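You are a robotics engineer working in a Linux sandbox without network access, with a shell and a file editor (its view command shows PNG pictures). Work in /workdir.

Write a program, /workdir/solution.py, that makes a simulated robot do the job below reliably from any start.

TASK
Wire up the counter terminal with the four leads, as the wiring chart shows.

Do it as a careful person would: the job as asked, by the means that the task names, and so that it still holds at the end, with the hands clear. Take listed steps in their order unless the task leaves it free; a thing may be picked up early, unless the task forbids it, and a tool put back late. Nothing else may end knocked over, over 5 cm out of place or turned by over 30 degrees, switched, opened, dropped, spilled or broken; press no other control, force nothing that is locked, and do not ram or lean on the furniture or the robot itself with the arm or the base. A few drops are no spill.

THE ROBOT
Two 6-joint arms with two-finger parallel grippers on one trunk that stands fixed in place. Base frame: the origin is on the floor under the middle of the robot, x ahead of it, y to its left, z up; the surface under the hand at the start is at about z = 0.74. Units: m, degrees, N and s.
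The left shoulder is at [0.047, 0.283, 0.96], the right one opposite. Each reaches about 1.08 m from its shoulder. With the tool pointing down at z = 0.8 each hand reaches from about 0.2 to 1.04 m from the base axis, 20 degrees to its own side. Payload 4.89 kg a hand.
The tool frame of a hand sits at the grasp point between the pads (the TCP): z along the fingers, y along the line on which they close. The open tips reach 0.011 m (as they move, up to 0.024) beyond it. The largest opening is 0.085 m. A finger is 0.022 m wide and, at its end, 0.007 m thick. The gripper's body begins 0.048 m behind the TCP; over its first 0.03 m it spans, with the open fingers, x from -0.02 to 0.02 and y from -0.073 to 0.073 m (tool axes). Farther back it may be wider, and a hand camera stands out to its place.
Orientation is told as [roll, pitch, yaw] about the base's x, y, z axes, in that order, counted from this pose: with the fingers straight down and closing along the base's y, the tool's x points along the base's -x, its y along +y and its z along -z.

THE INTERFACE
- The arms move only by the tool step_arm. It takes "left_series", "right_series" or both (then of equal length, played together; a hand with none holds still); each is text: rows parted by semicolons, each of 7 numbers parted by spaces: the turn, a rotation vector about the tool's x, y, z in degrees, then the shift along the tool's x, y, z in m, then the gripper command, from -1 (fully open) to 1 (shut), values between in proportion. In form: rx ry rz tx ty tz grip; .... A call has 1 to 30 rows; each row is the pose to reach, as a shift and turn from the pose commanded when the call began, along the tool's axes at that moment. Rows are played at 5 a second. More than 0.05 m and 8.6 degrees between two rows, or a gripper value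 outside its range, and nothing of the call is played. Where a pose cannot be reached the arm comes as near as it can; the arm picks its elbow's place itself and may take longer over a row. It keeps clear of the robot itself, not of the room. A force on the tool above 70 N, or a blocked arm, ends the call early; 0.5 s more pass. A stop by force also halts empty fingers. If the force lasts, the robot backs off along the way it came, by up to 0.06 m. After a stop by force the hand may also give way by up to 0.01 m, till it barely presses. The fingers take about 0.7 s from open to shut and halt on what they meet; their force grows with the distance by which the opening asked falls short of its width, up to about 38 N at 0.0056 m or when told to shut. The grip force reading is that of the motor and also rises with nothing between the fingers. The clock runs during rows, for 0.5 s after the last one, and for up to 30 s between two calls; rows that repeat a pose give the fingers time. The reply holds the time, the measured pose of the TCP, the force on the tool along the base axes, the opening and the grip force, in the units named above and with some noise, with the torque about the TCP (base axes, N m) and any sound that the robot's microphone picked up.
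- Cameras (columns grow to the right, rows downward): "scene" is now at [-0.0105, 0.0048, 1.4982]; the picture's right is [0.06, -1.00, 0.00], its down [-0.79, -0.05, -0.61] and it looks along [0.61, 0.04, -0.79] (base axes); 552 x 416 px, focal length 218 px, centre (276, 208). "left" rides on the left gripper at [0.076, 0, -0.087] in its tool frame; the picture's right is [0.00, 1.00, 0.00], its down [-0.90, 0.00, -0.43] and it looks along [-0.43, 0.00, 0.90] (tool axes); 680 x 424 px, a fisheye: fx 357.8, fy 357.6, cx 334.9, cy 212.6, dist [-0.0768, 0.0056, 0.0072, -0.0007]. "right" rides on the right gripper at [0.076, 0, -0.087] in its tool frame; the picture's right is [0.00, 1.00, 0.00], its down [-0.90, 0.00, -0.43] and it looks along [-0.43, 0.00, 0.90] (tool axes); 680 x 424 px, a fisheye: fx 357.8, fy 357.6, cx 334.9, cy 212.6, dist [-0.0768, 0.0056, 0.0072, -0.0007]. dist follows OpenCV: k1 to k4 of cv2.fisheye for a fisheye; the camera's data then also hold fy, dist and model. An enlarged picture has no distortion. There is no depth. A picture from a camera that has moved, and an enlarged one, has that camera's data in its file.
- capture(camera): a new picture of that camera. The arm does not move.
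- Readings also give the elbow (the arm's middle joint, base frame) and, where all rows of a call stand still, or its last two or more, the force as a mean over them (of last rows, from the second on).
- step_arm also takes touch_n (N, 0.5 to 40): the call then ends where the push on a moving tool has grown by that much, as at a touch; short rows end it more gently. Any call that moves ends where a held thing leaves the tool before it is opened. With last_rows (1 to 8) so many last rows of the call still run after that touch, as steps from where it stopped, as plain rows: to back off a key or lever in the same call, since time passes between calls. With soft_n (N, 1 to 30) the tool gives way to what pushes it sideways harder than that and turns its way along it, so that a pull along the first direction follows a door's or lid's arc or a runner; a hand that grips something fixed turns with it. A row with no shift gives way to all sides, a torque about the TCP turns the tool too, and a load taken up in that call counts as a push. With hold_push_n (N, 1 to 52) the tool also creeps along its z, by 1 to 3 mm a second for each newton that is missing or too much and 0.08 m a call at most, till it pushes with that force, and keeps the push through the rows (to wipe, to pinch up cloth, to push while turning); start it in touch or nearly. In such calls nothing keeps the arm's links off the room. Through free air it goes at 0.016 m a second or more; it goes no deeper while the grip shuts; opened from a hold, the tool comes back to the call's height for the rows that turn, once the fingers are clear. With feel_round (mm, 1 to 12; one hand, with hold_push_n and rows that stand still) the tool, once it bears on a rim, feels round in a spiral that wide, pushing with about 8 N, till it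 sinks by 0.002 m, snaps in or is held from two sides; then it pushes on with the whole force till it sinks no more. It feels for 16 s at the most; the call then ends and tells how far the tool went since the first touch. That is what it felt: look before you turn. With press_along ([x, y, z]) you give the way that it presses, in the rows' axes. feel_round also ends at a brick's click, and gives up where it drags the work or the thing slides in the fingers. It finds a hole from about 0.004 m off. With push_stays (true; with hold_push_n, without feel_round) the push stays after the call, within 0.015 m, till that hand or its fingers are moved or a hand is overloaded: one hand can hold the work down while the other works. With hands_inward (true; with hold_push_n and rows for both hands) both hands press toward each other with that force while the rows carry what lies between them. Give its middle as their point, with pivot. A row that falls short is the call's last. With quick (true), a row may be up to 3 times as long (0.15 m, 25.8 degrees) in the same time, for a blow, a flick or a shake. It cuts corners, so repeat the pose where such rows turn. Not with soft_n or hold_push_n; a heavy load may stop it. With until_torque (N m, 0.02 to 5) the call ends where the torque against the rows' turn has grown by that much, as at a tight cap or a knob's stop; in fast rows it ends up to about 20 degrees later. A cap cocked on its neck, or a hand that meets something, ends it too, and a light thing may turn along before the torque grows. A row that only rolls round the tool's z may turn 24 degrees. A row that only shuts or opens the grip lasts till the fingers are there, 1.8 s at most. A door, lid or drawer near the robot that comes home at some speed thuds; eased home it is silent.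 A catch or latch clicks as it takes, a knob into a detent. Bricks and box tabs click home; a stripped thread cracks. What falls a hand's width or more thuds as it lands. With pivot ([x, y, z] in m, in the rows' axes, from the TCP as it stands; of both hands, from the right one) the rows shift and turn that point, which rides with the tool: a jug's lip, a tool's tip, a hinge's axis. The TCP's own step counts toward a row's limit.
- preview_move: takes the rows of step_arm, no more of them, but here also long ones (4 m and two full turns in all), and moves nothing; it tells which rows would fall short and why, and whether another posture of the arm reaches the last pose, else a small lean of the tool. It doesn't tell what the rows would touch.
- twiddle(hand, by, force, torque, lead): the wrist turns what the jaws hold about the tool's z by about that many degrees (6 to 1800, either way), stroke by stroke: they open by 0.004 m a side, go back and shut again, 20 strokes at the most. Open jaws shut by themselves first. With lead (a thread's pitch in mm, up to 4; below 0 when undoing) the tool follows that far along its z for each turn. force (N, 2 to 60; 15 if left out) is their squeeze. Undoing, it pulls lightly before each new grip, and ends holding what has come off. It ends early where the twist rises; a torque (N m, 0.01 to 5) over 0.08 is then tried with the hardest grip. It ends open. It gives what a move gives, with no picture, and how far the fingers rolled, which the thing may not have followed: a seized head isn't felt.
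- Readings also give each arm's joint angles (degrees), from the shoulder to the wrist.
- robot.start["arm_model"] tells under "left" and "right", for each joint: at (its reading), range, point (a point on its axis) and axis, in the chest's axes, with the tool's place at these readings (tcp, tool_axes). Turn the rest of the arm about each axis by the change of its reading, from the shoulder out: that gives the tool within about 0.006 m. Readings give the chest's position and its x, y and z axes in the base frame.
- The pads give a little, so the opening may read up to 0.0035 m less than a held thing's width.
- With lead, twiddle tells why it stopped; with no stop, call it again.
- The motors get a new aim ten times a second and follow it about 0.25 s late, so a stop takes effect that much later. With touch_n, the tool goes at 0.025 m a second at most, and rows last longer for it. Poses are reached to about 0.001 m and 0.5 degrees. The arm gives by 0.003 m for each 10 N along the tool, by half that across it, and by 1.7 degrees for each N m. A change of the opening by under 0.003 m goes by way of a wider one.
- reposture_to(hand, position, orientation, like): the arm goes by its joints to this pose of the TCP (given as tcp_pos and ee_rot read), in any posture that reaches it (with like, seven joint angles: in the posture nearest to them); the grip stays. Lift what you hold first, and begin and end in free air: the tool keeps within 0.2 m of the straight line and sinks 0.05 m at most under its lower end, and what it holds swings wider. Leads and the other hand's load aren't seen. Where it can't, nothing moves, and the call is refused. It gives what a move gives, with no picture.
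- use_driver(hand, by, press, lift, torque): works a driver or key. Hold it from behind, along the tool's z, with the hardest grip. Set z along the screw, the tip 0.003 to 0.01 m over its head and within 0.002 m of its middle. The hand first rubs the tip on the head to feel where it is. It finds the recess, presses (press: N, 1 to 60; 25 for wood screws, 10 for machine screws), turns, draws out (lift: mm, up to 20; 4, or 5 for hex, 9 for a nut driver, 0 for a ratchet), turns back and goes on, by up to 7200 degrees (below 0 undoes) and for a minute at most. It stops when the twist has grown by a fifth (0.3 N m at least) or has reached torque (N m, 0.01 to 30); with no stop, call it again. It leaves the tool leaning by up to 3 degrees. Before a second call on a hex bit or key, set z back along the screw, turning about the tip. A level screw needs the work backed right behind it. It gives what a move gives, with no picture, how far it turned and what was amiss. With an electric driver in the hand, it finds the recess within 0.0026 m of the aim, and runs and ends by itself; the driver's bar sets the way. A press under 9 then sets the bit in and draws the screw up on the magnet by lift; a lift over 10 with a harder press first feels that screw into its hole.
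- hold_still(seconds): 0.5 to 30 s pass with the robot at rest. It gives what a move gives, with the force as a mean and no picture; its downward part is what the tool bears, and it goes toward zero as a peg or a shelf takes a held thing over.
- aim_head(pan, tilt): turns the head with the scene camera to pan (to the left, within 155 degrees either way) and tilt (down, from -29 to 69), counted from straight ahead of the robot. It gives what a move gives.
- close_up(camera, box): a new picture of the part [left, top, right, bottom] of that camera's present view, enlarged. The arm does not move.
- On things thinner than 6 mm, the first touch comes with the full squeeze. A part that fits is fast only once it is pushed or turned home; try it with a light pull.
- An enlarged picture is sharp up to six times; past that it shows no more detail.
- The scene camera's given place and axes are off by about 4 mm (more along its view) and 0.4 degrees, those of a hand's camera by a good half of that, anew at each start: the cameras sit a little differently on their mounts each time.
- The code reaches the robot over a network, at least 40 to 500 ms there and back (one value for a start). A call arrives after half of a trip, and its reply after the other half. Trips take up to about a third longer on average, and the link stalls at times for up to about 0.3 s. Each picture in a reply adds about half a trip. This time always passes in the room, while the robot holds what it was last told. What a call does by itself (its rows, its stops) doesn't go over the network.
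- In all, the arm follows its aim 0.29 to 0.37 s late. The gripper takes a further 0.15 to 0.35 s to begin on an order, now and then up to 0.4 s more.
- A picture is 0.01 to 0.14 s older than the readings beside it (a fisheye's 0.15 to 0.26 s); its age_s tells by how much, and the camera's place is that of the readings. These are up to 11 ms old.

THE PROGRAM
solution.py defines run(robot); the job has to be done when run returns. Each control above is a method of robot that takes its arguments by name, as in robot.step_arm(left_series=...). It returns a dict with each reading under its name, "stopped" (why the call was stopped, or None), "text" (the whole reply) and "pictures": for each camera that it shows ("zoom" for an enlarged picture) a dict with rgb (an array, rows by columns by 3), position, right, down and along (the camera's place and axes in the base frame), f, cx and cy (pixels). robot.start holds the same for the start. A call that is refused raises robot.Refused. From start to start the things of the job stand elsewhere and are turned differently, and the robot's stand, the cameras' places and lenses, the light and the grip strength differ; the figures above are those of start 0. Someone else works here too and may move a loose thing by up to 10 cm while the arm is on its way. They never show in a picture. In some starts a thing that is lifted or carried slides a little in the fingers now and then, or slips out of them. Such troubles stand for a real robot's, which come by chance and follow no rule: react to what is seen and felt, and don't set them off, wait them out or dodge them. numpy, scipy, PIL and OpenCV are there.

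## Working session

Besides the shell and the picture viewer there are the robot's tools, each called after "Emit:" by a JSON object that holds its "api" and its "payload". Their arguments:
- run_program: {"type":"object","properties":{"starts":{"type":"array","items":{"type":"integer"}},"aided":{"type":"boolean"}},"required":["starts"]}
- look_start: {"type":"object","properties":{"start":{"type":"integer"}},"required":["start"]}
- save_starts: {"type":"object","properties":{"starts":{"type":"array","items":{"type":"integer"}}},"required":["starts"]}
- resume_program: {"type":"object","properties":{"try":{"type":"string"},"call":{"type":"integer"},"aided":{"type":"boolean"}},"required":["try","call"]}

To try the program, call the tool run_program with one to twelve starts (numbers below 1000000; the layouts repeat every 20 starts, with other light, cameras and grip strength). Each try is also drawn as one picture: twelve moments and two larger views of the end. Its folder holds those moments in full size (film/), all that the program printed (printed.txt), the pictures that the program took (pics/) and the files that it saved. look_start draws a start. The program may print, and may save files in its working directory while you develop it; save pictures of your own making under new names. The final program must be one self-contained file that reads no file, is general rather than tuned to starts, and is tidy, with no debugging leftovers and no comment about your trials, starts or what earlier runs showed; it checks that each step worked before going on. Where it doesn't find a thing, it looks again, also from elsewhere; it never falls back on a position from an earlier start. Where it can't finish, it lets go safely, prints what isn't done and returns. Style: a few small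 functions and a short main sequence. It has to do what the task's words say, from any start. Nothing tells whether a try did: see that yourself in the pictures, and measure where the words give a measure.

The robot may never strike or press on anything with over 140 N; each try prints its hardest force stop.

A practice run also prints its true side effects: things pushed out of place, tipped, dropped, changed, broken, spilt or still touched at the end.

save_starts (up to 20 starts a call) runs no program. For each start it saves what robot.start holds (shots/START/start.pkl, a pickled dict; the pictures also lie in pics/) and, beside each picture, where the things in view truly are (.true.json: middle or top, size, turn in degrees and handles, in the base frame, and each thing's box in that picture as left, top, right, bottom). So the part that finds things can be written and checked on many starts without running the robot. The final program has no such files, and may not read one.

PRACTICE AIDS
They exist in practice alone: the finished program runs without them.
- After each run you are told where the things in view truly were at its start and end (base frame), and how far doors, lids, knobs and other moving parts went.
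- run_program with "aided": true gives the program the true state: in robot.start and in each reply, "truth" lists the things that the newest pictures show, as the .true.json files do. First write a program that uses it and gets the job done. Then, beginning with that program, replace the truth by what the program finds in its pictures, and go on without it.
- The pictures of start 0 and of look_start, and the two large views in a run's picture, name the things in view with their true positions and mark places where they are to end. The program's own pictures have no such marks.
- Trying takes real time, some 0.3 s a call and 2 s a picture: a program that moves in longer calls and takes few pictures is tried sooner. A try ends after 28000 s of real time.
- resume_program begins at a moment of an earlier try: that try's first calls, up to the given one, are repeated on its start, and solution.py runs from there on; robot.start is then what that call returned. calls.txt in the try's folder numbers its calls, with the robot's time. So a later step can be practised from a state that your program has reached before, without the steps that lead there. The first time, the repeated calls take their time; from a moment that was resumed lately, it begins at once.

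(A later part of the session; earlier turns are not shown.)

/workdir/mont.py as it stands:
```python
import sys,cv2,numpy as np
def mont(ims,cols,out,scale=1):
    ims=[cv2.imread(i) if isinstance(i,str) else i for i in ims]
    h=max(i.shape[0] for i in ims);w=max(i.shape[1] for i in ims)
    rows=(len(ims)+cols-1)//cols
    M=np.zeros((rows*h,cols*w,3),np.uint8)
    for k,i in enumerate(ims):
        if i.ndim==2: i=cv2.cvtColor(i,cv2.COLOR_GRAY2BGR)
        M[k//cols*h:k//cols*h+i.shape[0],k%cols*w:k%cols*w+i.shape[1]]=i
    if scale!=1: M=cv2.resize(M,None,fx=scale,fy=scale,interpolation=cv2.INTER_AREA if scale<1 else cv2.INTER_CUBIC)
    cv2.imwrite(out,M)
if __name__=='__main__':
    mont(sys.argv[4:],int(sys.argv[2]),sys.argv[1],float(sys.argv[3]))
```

Emit:
{"api": "run_program", "payload": {"starts": [10,11,12,13,14,15,16,17,18,19], "aided": true}}

```text
start 10: the program ran to its end; ended at 30 s after 35 calls; force stops 0; side effects: none; picture: runs/004_start10/film.png
truly, at the start (base frame, m): black power lead middle [0.546, 0.076, 0.742]; black power plug middle [0.548, -0.067, 0.746], turned -169.0 degrees; black power plug middle [0.595, -0.058, 0.746], turned -169.0 degrees; blue network lead middle [0.804, 0.137, 0.742]; blue network plug middle [0.772, 0.015, 0.747], turned 162.0 degrees; blue network plug middle [0.817, 0.0, 0.747], turned 162.0 degrees; red video lead middle [0.644, -0.329, 0.745]; red video plug middle [0.696, -0.206, 0.746], turned -35.0 degrees; red video plug middle [0.735, -0.234, 0.746], turned -34.0 degrees; white printer lead middle [0.609, -0.32, 0.742]; white printer plug middle [0.534, -0.193, 0.746], turned 17.0 degrees; white printer plug middle [0.579, -0.174, 0.746], turned 21.0 degrees
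truly, at the end (base frame, m): black power lead middle [0.546, 0.076, 0.742]; black power plug middle [0.548, -0.067, 0.746], turned -169.0 degrees; black power plug middle [0.595, -0.058, 0.746], turned -169.0 degrees; blue network lead middle [0.804, 0.137, 0.742]; blue network plug middle [0.772, 0.015, 0.747], turned 162.0 degrees; blue network plug middle [0.817, 0.0, 0.747], turned 162.0 degrees; red video lead middle [0.644, -0.329, 0.745]; red video plug middle [0.696, -0.206, 0.746], turned -35.0 degrees; red video plug middle [0.735, -0.234, 0.746], turned -34.0 degrees; white printer lead middle [0.609, -0.32, 0.742]; white printer plug middle [0.534, -0.193, 0.746], turned 17.0 degrees; white printer plug middle [0.579, -0.174, 0.746], turned 21.0 degrees

start 11: the program ran to its end; ended at 46 s after 35 calls; force stops 0; side effects: none; picture: runs/004_start11/film.png
truly, at the start (base frame, m): black power lead middle [0.69, 0.156, 0.743]; black power plug middle [0.651, 0.024, 0.746], turned 162.0 degrees; black power plug middle [0.697, 0.01, 0.746], turned 162.0 degrees; blue network lead middle [0.712, 0.233, 0.742]; blue network plug middle [0.674, 0.104, 0.747], turned 174.0 degrees; blue network plug middle [0.722, 0.099, 0.747], turned 174.0 degrees; red video lead middle [0.713, -0.302, 0.742]; red video plug middle [0.753, -0.175, 0.746], turned -28.0 degrees; red video plug middle [0.795, -0.198, 0.746], turned -28.0 degrees; white printer lead middle [0.583, -0.273, 0.742]; white printer plug middle [0.56, -0.127, 0.746], turned 0.0 degrees; white printer plug middle [0.608, -0.127, 0.746], turned 0.0 degrees
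truly, at the end (base frame, m): black power lead middle [0.69, 0.156, 0.743]; black power plug middle [0.651, 0.024, 0.746], turned 162.0 degrees; black power plug middle [0.697, 0.01, 0.746], turned 162.0 degrees; blue network lead middle [0.712, 0.233, 0.742]; blue network plug middle [0.674, 0.104, 0.747], turned 174.0 degrees; blue network plug middle [0.722, 0.099, 0.747], turned 174.0 degrees; red video lead middle [0.713, -0.302, 0.742]; red video plug middle [0.753, -0.175, 0.746], turned -28.0 degrees; red video plug middle [0.795, -0.198, 0.746], turned -28.0 degrees; white printer lead middle [0.583, -0.273, 0.742]; white printer plug middle [0.56, -0.127, 0.746], turned 0.0 degrees; white printer plug middle [0.608, -0.127, 0.746], turned 0.0 degrees

start 12: the program ran to its end; ended at 37 s after 35 calls; force stops 0; side effects: none; picture: runs/004_start12/film.png
truly, at the start (base frame, m): black power lead middle [0.54, 0.327, 0.743]; black power plug middle [0.499, 0.184, 0.746], turned 170.0 degrees; black power plug middle [0.538, 0.192, 0.746], turned 169.0 degrees; blue network lead middle [0.607, 0.264, 0.742]; blue network plug middle [0.622, 0.132, 0.747], turned -167.0 degrees; blue network plug middle [0.669, 0.144, 0.747], turned -162.0 degrees; red video lead middle [0.589, -0.083, 0.742]; red video plug middle [0.562, 0.047, 0.746], turned 1.0 degrees; red video plug middle [0.61, 0.048, 0.746], turned 1.0 degrees; white printer lead middle [0.502, -0.148, 0.742]; white printer plug middle [0.476, -0.003, 0.746], turned 1.0 degrees; white printer plug middle [0.524, -0.002, 0.746], turned 1.0 degrees
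truly, at the end (base frame, m): black power lead middle [0.54, 0.327, 0.743]; black power plug middle [0.499, 0.184, 0.746], turned 170.0 degrees; black power plug middle [0.538, 0.192, 0.746], turned 169.0 degrees; blue network lead middle [0.607, 0.264, 0.742]; blue network plug middle [0.622, 0.132, 0.747], turned -167.0 degrees; blue network plug middle [0.669, 0.144, 0.747], turned -162.0 degrees; red video lead middle [0.589, -0.083, 0.742]; red video plug middle [0.562, 0.047, 0.746], turned 1.0 degrees; red video plug middle [0.61, 0.048, 0.746], turned 1.0 degrees; white printer lead middle [0.502, -0.148, 0.742]; white printer plug middle [0.476, -0.003, 0.746], turned 1.0 degrees; white printer plug middle [0.524, -0.002, 0.746], turned 1.0 degrees; camera head middle [0.445, -0.735, 0.764], turned -90.0 degrees; parcel guide middle [0.585, -0.735, 0.749], turned -90.0 degrees

start 13: the program ran to its end; ended at 40 s after 35 calls; force stops 0; side effects: none; picture: runs/004_start13/film.png
truly, at the start (base frame, m): black power lead middle [0.564, 0.221, 0.742]; black power plug middle [0.493, 0.098, 0.746], turned 160.0 degrees; black power plug middle [0.538, 0.081, 0.746], turned 160.0 degrees; blue network lead middle [0.655, 0.382, 0.742]; blue network plug middle [0.701, 0.255, 0.747], turned -150.0 degrees; blue network plug middle [0.742, 0.279, 0.747], turned -150.0 degrees; red video lead middle [0.642, -0.126, 0.742]; red video plug middle [0.614, 0.004, 0.746], turned 2.0 degrees; red video plug middle [0.662, 0.006, 0.746], turned 2.0 degrees; white printer lead middle [0.568, -0.268, 0.742]; white printer plug middle [0.53, -0.126, 0.746], turned 6.0 degrees; white printer plug middle [0.577, -0.121, 0.746], turned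 6.0 degrees
truly, at the end (base frame, m): black power lead middle [0.564, 0.221, 0.742]; black power plug middle [0.493, 0.098, 0.746], turned 160.0 degrees; black power plug middle [0.538, 0.081, 0.746], turned 160.0 degrees; blue network lead middle [0.655, 0.382, 0.742]; blue network plug middle [0.701, 0.255, 0.747], turned -150.0 degrees; blue network plug middle [0.742, 0.279, 0.747], turned -150.0 degrees; red video lead middle [0.642, -0.126, 0.742]; red video plug middle [0.614, 0.004, 0.746], turned 2.0 degrees; red video plug middle [0.662, 0.006, 0.746], turned 2.0 degrees; white printer lead middle [0.568, -0.268, 0.742]; white printer plug middle [0.53, -0.126, 0.746], turned 6.0 degrees; white printer plug middle [0.577, -0.121, 0.746], turned 6.0 degrees; camera head middle [0.495, -0.785, 0.764], turned -90.0 degrees

start 14: the program ran to its end; ended at 32 s after 35 calls; force stops 0; side effects: none; picture: runs/004_start14/film.png
truly, at the start (base frame, m): black power lead middle [0.425, 0.225, 0.742]; black power plug middle [0.475, 0.091, 0.746], turned -150.0 degrees; black power plug middle [0.516, 0.115, 0.746], turned -150.0 degrees; blue network lead middle [0.688, 0.215, 0.742]; blue network plug middle [0.622, 0.107, 0.747], turned 146.0 degrees; blue network plug middle [0.662, 0.08, 0.747], turned 146.0 degrees; red video lead middle [0.603, -0.143, 0.743]; red video plug middle [0.651, -0.019, 0.746], turned -31.0 degrees; red video plug middle [0.692, -0.044, 0.746], turned -31.0 degrees; white printer lead middle [0.534, -0.204, 0.743]; white printer plug middle [0.443, -0.087, 0.746], turned 28.0 degrees; white printer plug middle [0.486, -0.064, 0.746], turned 28.0 degrees; wiring chart middle [0.942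, 0.088, 0.873], turned -89.0 degrees
truly, at the end (base frame, m): black power lead middle [0.425, 0.225, 0.742]; black power plug middle [0.475, 0.091, 0.746], turned -150.0 degrees; black power plug middle [0.516, 0.115, 0.746], turned -150.0 degrees; blue network lead middle [0.688, 0.215, 0.742]; blue network plug middle [0.622, 0.107, 0.747], turned 146.0 degrees; blue network plug middle [0.662, 0.08, 0.747], turned 146.0 degrees; red video lead middle [0.603, -0.143, 0.743]; red video plug middle [0.651, -0.019, 0.746], turned -31.0 degrees; red video plug middle [0.692, -0.044, 0.746], turned -31.0 degrees; white printer lead middle [0.534, -0.204, 0.743]; white printer plug middle [0.443, -0.087, 0.746], turned 28.0 degrees; white printer plug middle [0.486, -0.064, 0.746], turned 28.0 degrees

start 15: the program ran to its end; ended at 37 s after 35 calls; force stops 0; side effects: none; picture: runs/004_start15/film.png
truly, at the start (base frame, m): black power lead middle [0.587, 0.261, 0.742]; black power plug middle [0.601, 0.119, 0.746], turned -165.0 degrees; black power plug middle [0.648, 0.132, 0.746], turned -165.0 degrees; blue network lead middle [0.741, 0.391, 0.742]; blue network plug middle [0.676, 0.273, 0.747], turned 162.0 degrees; blue network plug middle [0.722, 0.258, 0.747], turned 162.0 degrees; red video lead middle [0.722, -0.191, 0.742]; red video plug middle [0.761, -0.064, 0.746], turned -28.0 degrees; red video plug middle [0.803, -0.086, 0.746], turned -28.0 degrees; white printer lead middle [0.729, -0.054, 0.743]; white printer plug middle [0.711, 0.077, 0.746], turned 21.0 degrees; white printer plug middle [0.756, 0.095, 0.746], turned 21.0 degrees
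truly, at the end (base frame, m): black power lead middle [0.587, 0.261, 0.742]; black power plug middle [0.601, 0.119, 0.746], turned -165.0 degrees; black power plug middle [0.648, 0.132, 0.746], turned -165.0 degrees; blue network lead middle [0.741, 0.391, 0.742]; blue network plug middle [0.676, 0.273, 0.747], turned 162.0 degrees; blue network plug middle [0.722, 0.258, 0.747], turned 162.0 degrees; red video lead middle [0.722, -0.191, 0.742]; red video plug middle [0.761, -0.064, 0.746], turned -28.0 degrees; red video plug middle [0.803, -0.086, 0.746], turned -28.0 degrees; white printer lead middle [0.729, -0.054, 0.743]; white printer plug middle [0.711, 0.077, 0.746], turned 21.0 degrees; white printer plug middle [0.756, 0.095, 0.746], turned 21.0 degrees; camera head middle [0.545, -0.735, 0.764], turned -90.0 degrees

start 16: the program ran to its end; ended at 32 s after 35 calls; force stops 0; side effects: none; picture: runs/004_start16/film.png
truly, at the start (base frame, m): black power lead middle [0.469, 0.17, 0.742]; black power plug middle [0.5, 0.031, 0.746], turned -158.0 degrees; black power plug middle [0.545, 0.049, 0.746], turned -158.0 degrees; blue network lead middle [0.595, 0.256, 0.742]; blue network plug middle [0.543, 0.132, 0.747], turned 168.0 degrees; blue network plug middle [0.59, 0.122, 0.747], turned 168.0 degrees; red video lead middle [0.656, -0.249, 0.746]; red video plug middle [0.638, -0.119, 0.746], turned -3.0 degrees; red video plug middle [0.686, -0.122, 0.746], turned -3.0 degrees; white printer lead middle [0.671, -0.413, 0.742]; white printer plug middle [0.62, -0.274, 0.746], turned 11.0 degrees; white printer plug middle [0.668, -0.265, 0.746], turned 11.0 degrees
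truly, at the end (base frame, m): black power lead middle [0.469, 0.17, 0.742]; black power plug middle [0.5, 0.031, 0.746], turned -158.0 degrees; black power plug middle [0.545, 0.049, 0.746], turned -158.0 degrees; blue network lead middle [0.595, 0.256, 0.742]; blue network plug middle [0.543, 0.132, 0.747], turned 168.0 degrees; blue network plug middle [0.59, 0.122, 0.747], turned 168.0 degrees; red video lead middle [0.656, -0.249, 0.746]; red video plug middle [0.638, -0.119, 0.746], turned -3.0 degrees; red video plug middle [0.686, -0.122, 0.746], turned -3.0 degrees; white printer lead middle [0.671, -0.413, 0.742]; white printer plug middle [0.62, -0.274, 0.746], turned 11.0 degrees; white printer plug middle [0.668, -0.265, 0.746], turned 11.0 degrees

start 17: the program ran to its end; ended at 38 s after 35 calls; force stops 0; side effects: none; picture: runs/004_start17/film.png
truly, at the start (base frame, m): black power lead middle [0.533, 0.236, 0.744]; black power plug middle [0.43, 0.134, 0.746], turned 144.0 degrees; black power plug middle [0.471, 0.111, 0.746], turned 142.0 degrees; blue network lead middle [0.593, 0.275, 0.745]; blue network plug middle [0.641, 0.151, 0.747], turned -146.0 degrees; blue network plug middle [0.683, 0.173, 0.747], turned -149.0 degrees; red video lead middle [0.624, -0.134, 0.744]; red video plug middle [0.619, 0.002, 0.746], turned -17.0 degrees; red video plug middle [0.665, -0.012, 0.746], turned -17.0 degrees; white printer lead middle [0.589, -0.228, 0.742]; white printer plug middle [0.55, -0.086, 0.746], turned 6.0 degrees; white printer plug middle [0.597, -0.081, 0.746], turned 6.0 degrees; wiring chart middle [0.937, 0.043, 0.873], turned -86.0 degrees
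truly, at the end (base frame, m): black power lead middle [0.533, 0.236, 0.744]; black power plug middle [0.43, 0.134, 0.746], turned 144.0 degrees; black power plug middle [0.471, 0.111, 0.746], turned 142.0 degrees; blue network lead middle [0.593, 0.275, 0.745]; blue network plug middle [0.641, 0.151, 0.747], turned -146.0 degrees; blue network plug middle [0.683, 0.173, 0.747], turned -149.0 degrees; red video lead middle [0.624, -0.134, 0.744]; red video plug middle [0.619, 0.002, 0.746], turned -17.0 degrees; red video plug middle [0.665, -0.012, 0.746], turned -17.0 degrees; white printer lead middle [0.589, -0.228, 0.742]; white printer plug middle [0.55, -0.086, 0.746], turned 6.0 degrees; white printer plug middle [0.597, -0.081, 0.746], turned 6.0 degrees

start 18: the program ran to its end; ended at 37 s after 35 calls; force stops 0; side effects: none; picture: runs/004_start18/film.png
truly, at the start (base frame, m): black power lead middle [0.507, 0.292, 0.742]; black power plug middle [0.501, 0.149, 0.746], turned -173.0 degrees; black power plug middle [0.548, 0.155, 0.746], turned -173.0 degrees; blue network lead middle [0.675, 0.143, 0.742]; blue network plug middle [0.633, 0.015, 0.747], turned 172.0 degrees; blue network plug middle [0.68, 0.009, 0.747], turned 172.0 degrees; red video lead middle [0.547, -0.199, 0.742]; red video plug middle [0.522, -0.069, 0.746], turned 1.0 degrees; red video plug middle [0.57, -0.068, 0.746], turned 0.0 degrees; white printer lead middle [0.43, -0.161, 0.742]; white printer plug middle [0.432, -0.014, 0.746], turned -10.0 degrees; white printer plug middle [0.48, -0.022, 0.746], turned -10.0 degrees; wiring chart middle [0.935, 0.087, 0.873], turned -87.0 degrees
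truly, at the end (base frame, m): black power lead middle [0.507, 0.292, 0.742]; black power plug middle [0.501, 0.149, 0.746], turned -173.0 degrees; black power plug middle [0.548, 0.155, 0.746], turned -173.0 degrees; blue network lead middle [0.675, 0.143, 0.742]; blue network plug middle [0.633, 0.015, 0.747], turned 172.0 degrees; blue network plug middle [0.68, 0.009, 0.747], turned 172.0 degrees; red video lead middle [0.547, -0.199, 0.742]; red video plug middle [0.522, -0.069, 0.746], turned 1.0 degrees; red video plug middle [0.57, -0.068, 0.746], turned 0.0 degrees; white printer lead middle [0.43, -0.161, 0.742]; white printer plug middle [0.432, -0.014, 0.746], turned -10.0 degrees; white printer plug middle [0.48, -0.022, 0.746], turned -10.0 degrees

start 19: the program ran to its end; ended at 39 s after 35 calls; force stops 0; side effects: none; picture: runs/004_start19/film.png
truly, at the start (base frame, m): black power lead middle [0.461, 0.354, 0.742]; black power plug middle [0.49, 0.214, 0.746], turned -159.0 degrees; black power plug middle [0.534, 0.231, 0.746], turned -159.0 degrees; blue network lead middle [0.604, 0.205, 0.742]; blue network plug middle [0.527, 0.095, 0.747], turned 155.0 degrees; blue network plug middle [0.57, 0.075, 0.747], turned 155.0 degrees; red video lead middle [0.692, -0.177, 0.742]; red video plug middle [0.634, -0.068, 0.746], turned 34.0 degrees; red video plug middle [0.674, -0.042, 0.746], turned 34.0 degrees; white printer lead middle [0.534, -0.224, 0.742]; white printer plug middle [0.494, -0.082, 0.746], turned 7.0 degrees; white printer plug middle [0.541, -0.076, 0.746], turned 7.0 degrees; wiring chart middle [0.934, 0.07, 0.873], turned -89.0 degrees
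truly, at the end (base frame, m): black power lead middle [0.461, 0.354, 0.742]; black power plug middle [0.49, 0.214, 0.746], turned -159.0 degrees; black power plug middle [0.534, 0.231, 0.746], turned -159.0 degrees; blue network lead middle [0.604, 0.205, 0.742]; blue network plug middle [0.527, 0.095, 0.747], turned 155.0 degrees; blue network plug middle [0.57, 0.075, 0.747], turned 155.0 degrees; red video lead middle [0.692, -0.177, 0.742]; red video plug middle [0.634, -0.068, 0.746], turned 34.0 degrees; red video plug middle [0.674, -0.042, 0.746], turned 34.0 degrees; white printer lead middle [0.534, -0.224, 0.742]; white printer plug middle [0.494, -0.082, 0.746], turned 7.0 degrees; white printer plug middle [0.541, -0.076, 0.746], turned 7.0 degrees
```

```bash
cd /workdir; mkdir -p survey; for i in $(seq 0 19); do cp runs/00[34]_start$i/saved.pkl survey/$i.pkl; done; df -h . | tail -1; du -sh runs; python3 -c "
from mont import *
import pickle
ims=[]
for i in range(20):
    S=pickle.load(open(f'survey/{i}.pkl','rb'))
    im=S['chart']['rgb'][::-1,::-1,::-1]
    ims.append(im[130:600,90:590])
print({k:v['rgb'].shape for k,v in S.items()},{k:v['f'] for k,v in S.items()})
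mont(ims,5,'v/a.png',0.78)
"
```

```text
/dev/vda        252G  2.6G   79G   4% /
741M	runs
{'top_left': (424, 680, 3), 'topz_left': (680, 680, 3), 'chart': (680, 680, 3), 'w_left0': (424, 680, 3), 'z_left0': (680, 680, 3), 'w_left1': (424, 680, 3), 'z_left1': (680, 680, 3), 'w_left2': (424, 680, 3), 'z_left2': (680, 680, 3), 'w_left3': (424, 680, 3), 'z_left3': (680, 680, 3), 'top_right': (424, 680, 3), 'topz_right': (680, 680, 3), 'w_right0': (424, 680, 3), 'z_right0': (680, 680, 3), 'w_right1': (424, 680, 3), 'z_right1': (680, 680, 3), 'w_right2': (424, 680, 3), 'z_right2': (680, 680, 3), 'w_right3': (424, 680, 3), 'z_right3': (680, 680, 3)} {'top_left': 357.8, 'topz_left': 436.8, 'chart': 476.9, 'w_left0': 357.8, 'z_left0': 678.9, 'w_left1': 357.8, 'z_left1': 678.9, 'w_left2': 357.8, 'z_left2': 678.9, 'w_left3': 357.8, 'z_left3': 678.9, 'top_right': 357.8, 'topz_right': 436.8, 'w_right0': 357.8, 'z_right0': 678.9, 'w_right1': 357.8, 'z_right1': 678.9, 'w_right2': 357.8, 'z_right2': 678.9, 'w_right3': 357.8, 'z_right3': 678.9}
```

View /workdir/v/a.png

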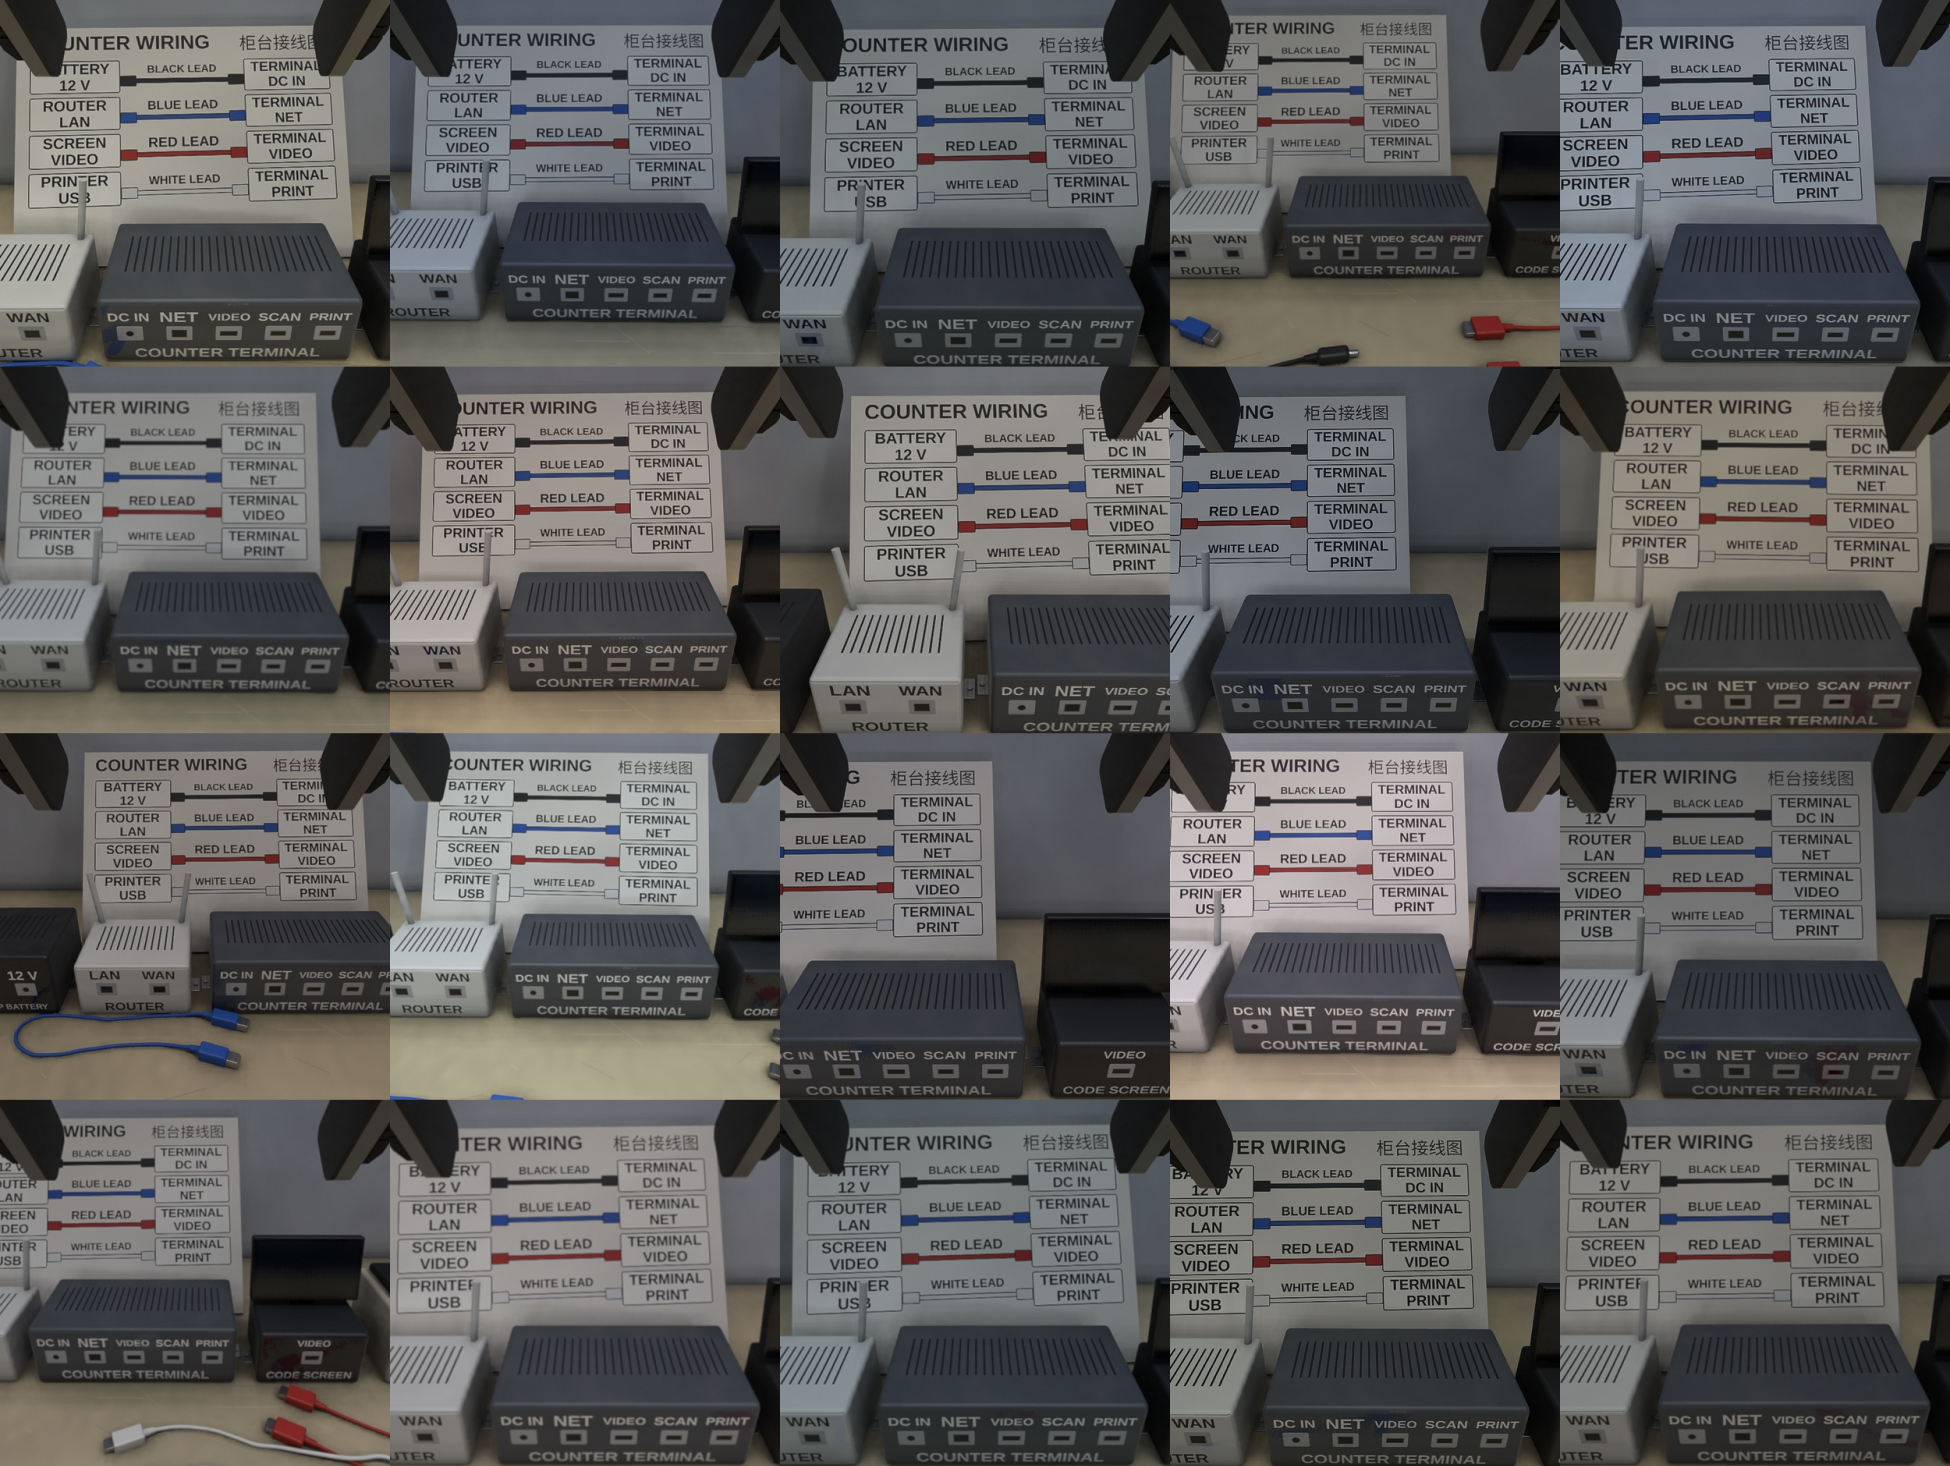

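```bash
cd /workdir; cat > dev/cam.py <<'E'
import numpy as np, cv2
def project(pic,P):
    d=np.asarray(P,float)-pic['position']
    x,y,z=d@pic['right'],d@pic['down'],d@pic['along']
    if pic.get('model')=='fisheye':
        r=np.hypot(x,y)+1e-12; t=np.arctan2(r,z); k=pic['dist']
        s=t*(1+k[0]*t**2+k[1]*t**4+k[2]*t**6+k[3]*t**8)/r
    else: s=1/np.maximum(z,1e-6)
    return np.stack([pic['cx']+pic['f']*x*s-0.5,pic['cy']+pic.get('fy',pic['f'])*y*s-0.5],-1)
def ray(pic,uv):
    uv=np.asarray(uv,float)
    x=(uv[...,0]+0.5-pic['cx'])/pic['f'];y=(uv[...,1]+0.5-pic['cy'])/pic['f']
    d=x[...,None]*pic['right']+y[...,None]*pic['down']+pic['along']
    return d/np.linalg.norm(d,axis=-1,keepdims=True)
def sample(pic,P):
    uv=project(pic,P).astype(np.float32)
    return cv2.remap(pic['rgb'],uv[...,0],uv[...,1],cv2.INTER_LINEAR)
def plane(o,a,b,na,nb):
    return np.asarray(o)+np.arange(na)[None,:,None]*np.asarray(a)+np.arange(nb)[:,None,None]*np.asarray(b)
E
python3 -c "
from mont import *
from dev.cam import *
import pickle
ims=[];b=[]
for i in range(20):
    S=pickle.load(open(f'survey/{i}.pkl','rb'))
    P=plane([0.9,0.53,0.745],[0,-0.002,0],[-0.002,0,0],530,290)
    l=sample(S['top_left'],P);r=sample(S['top_right'],P)
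    l[:,265:]=r[:,265:]
    l=l[...,::-1].copy();cv2.putText(l,str(i),(5,20),0,0.7,(0,255,0),2)
    ims.append(l)
    b.append(S['w_left0']['rgb'][::-1,::-1,::-1][140:260,170:560])
mont(ims,4,'v/a.png',0.9);mont(b,5,'v/b.png',0.8)
"
```

```text
(no output)
```

View /workdir/v/a.png

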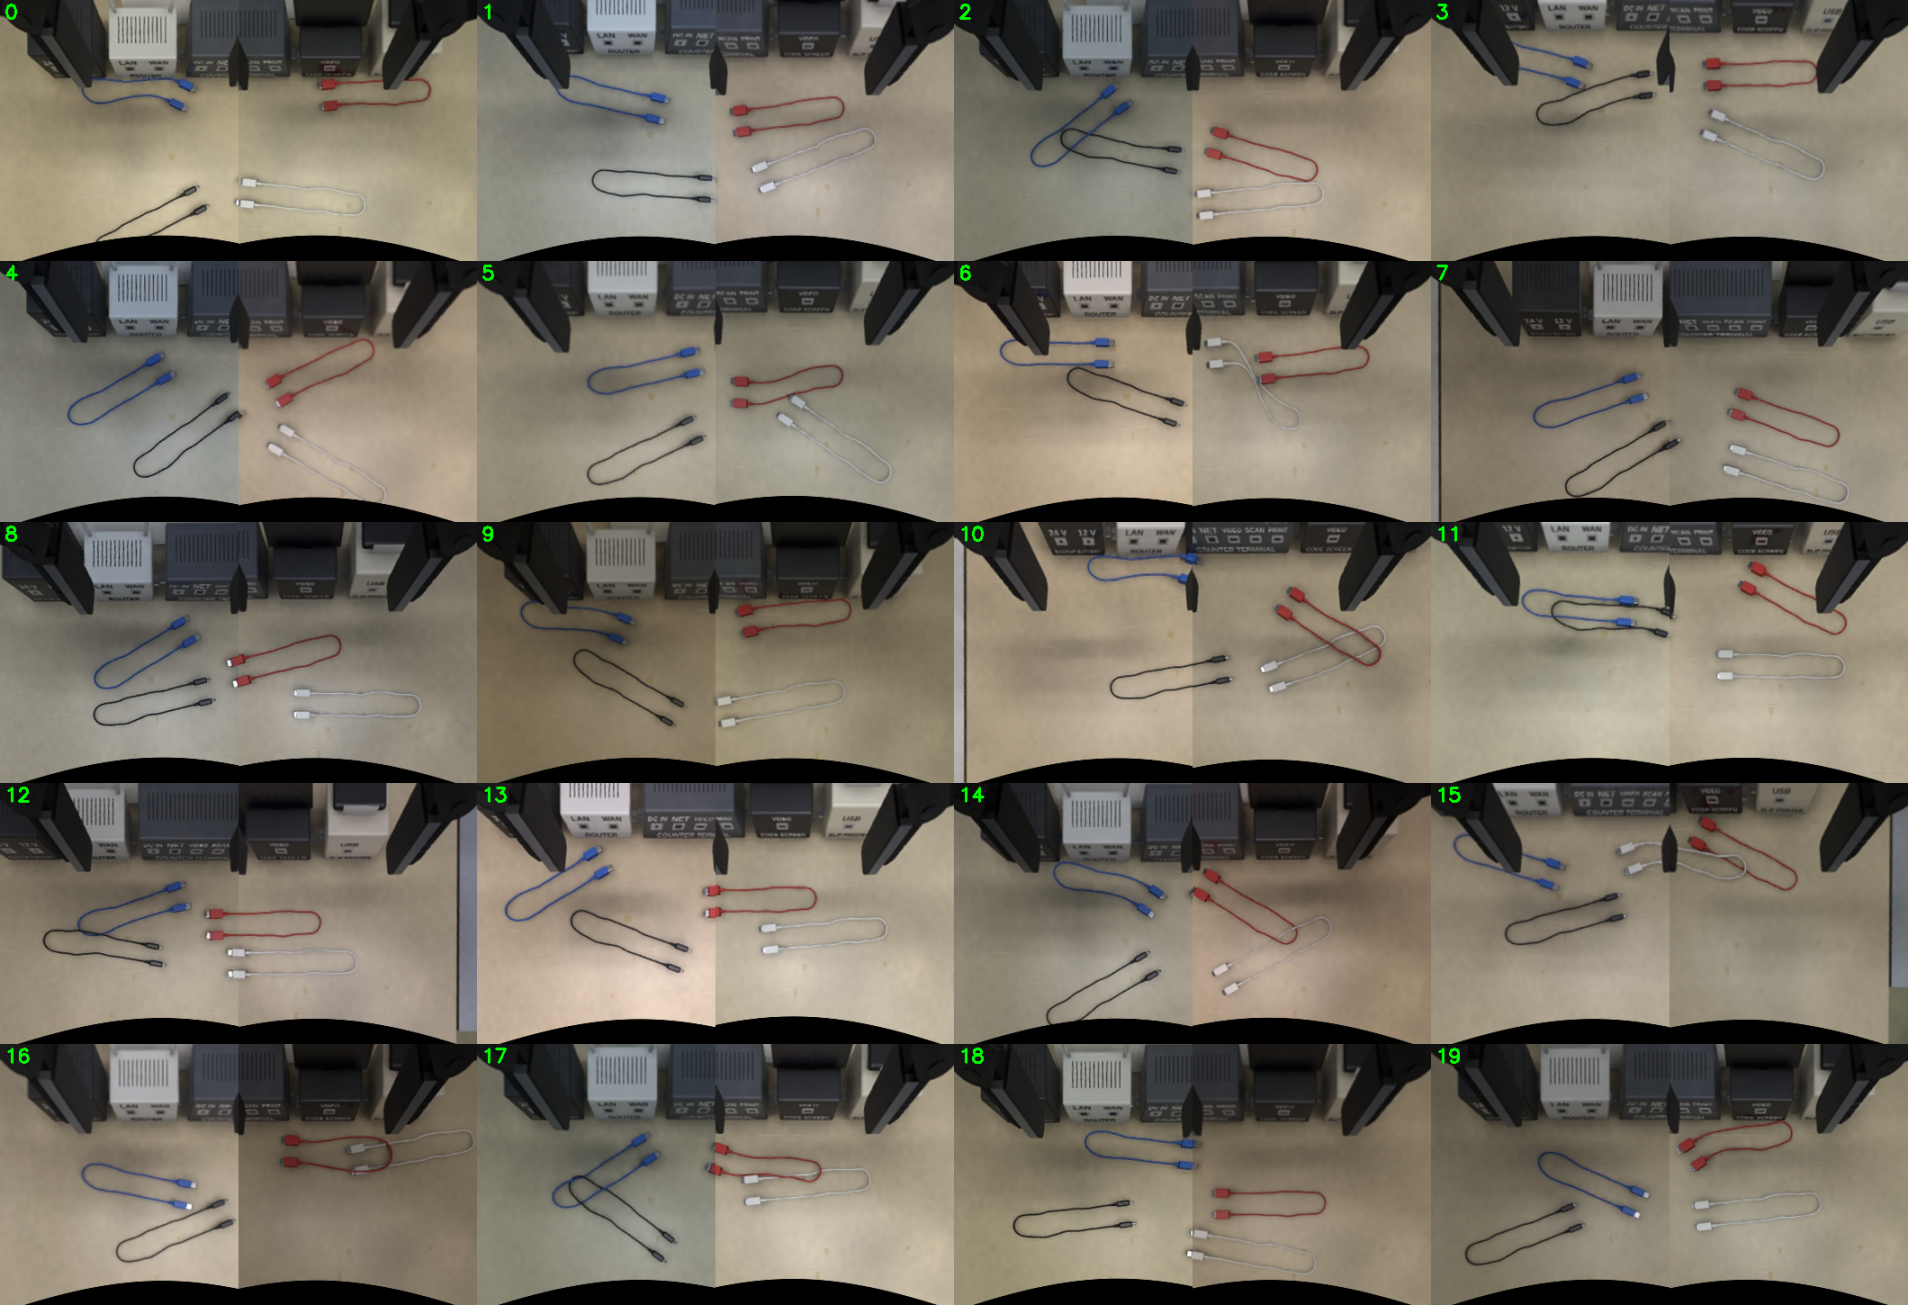

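View /workdir/v/b.png

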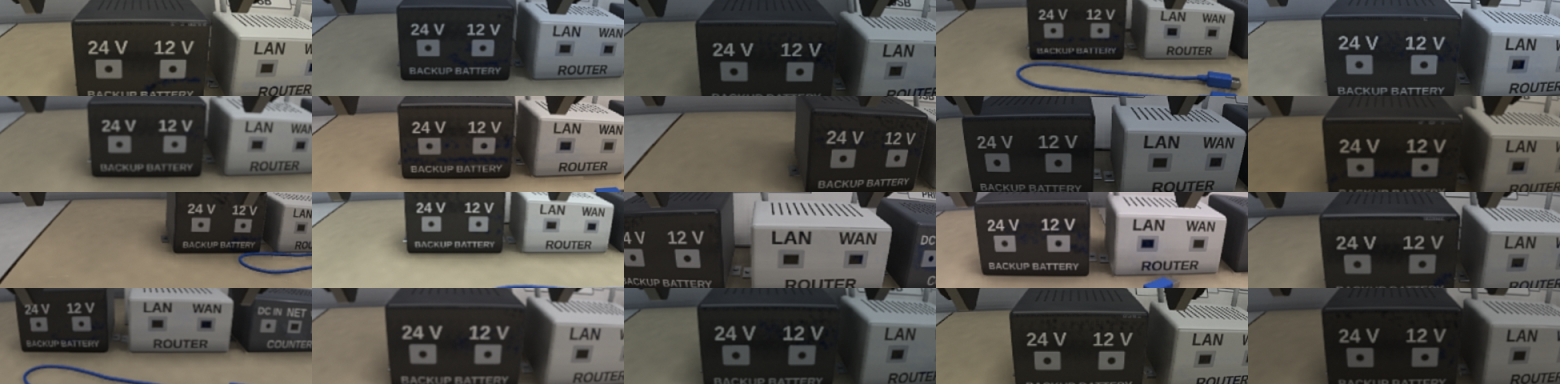

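```bash
cd /workdir; cat > dev/geo.py <<'E'
import sys; sys.path.insert(0,'.')
from mont import *
from dev.cam import *
import pickle
S=pickle.load(open('survey/1.pkl','rb'))
def g(im):
    im=cv2.cvtColor(im,cv2.COLOR_RGB2GRAY).astype(np.float32)
    return im-cv2.GaussianBlur(im,(0,0),6)
for a,b,y0,y1 in (('z_left0','z_left1',0.38,0.28),('z_left1','z_left2',0.25,0.14),('z_left2','z_left3',0.11,-0.01),('z_right3','z_right2',0.0,-0.1),('z_right2','z_right1',-0.13,-0.24),('z_right1','z_right0',-0.28,-0.37)):
    best=[]
    for x in np.arange(0.72,0.85,0.0005):
        P=plane([x,y0,0.81],[0,-0.0005,0],[0,0,-0.0005],int((y0-y1)/0.0005),130)
        A=g(sample(S[a],P));B=g(sample(S[b],P))
        best.append(((A*B).sum()/np.sqrt((A*A).sum()*(B*B).sum()),x))
    print(a,max(best))
E
python3 dev/geo.py
```

```text
z_left0 (np.float32(0.95375055), np.float64(0.7814999999999932))
z_left1 (np.float32(0.98377573), np.float64(0.7819999999999931))
z_left2 (np.float32(0.9754105), np.float64(0.7819999999999931))
z_right3 (np.float32(0.88206017), np.float64(0.7789999999999935))
z_right2 (np.float32(0.92578447), np.float64(0.7799999999999934))
z_right1 (np.float32(0.89661145), np.float64(0.7804999999999933))
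```

```bash
cd /workdir; cat > dev/geo.py <<'E'
import sys; sys.path.insert(0,'.')
from mont import *
from dev.cam import *
import pickle
S=pickle.load(open('runs/002_start1/saved.pkl','rb'))
S.update(pickle.load(open('survey/1.pkl','rb')))
ims=[]
for a,y0 in (('z0',0.43),('z1',0.29),('z2',0.15),('z3',0.03),('z4',-0.12),('z_right0',-0.24)):
    P=plane([0.781,y0,0.85],[0,-0.00025,0],[0,0,-0.00025],760,480)
    im=sample(S[a],P)[...,::-1].copy()
    im=(255*(im/255.)**0.7).astype(np.uint8)
    for k in range(20):
        cv2.line(im,(k*40,0),(k*40,10),(0,255,0));
        if k%2==0: cv2.putText(im,'%d'%round(y0*1000-k*10),(k*40,24),0,0.45,(0,255,0))
        cv2.line(im,(0,k*40),(10,k*40),(0,255,0));cv2.putText(im,'%d'%round(110-k*10),(12,k*40+4),0,0.45,(0,255,0))
    ims.append(im)
mont(ims,2,'v/a.png')
E
python3 dev/geo.py
```

```text
(no output)
```

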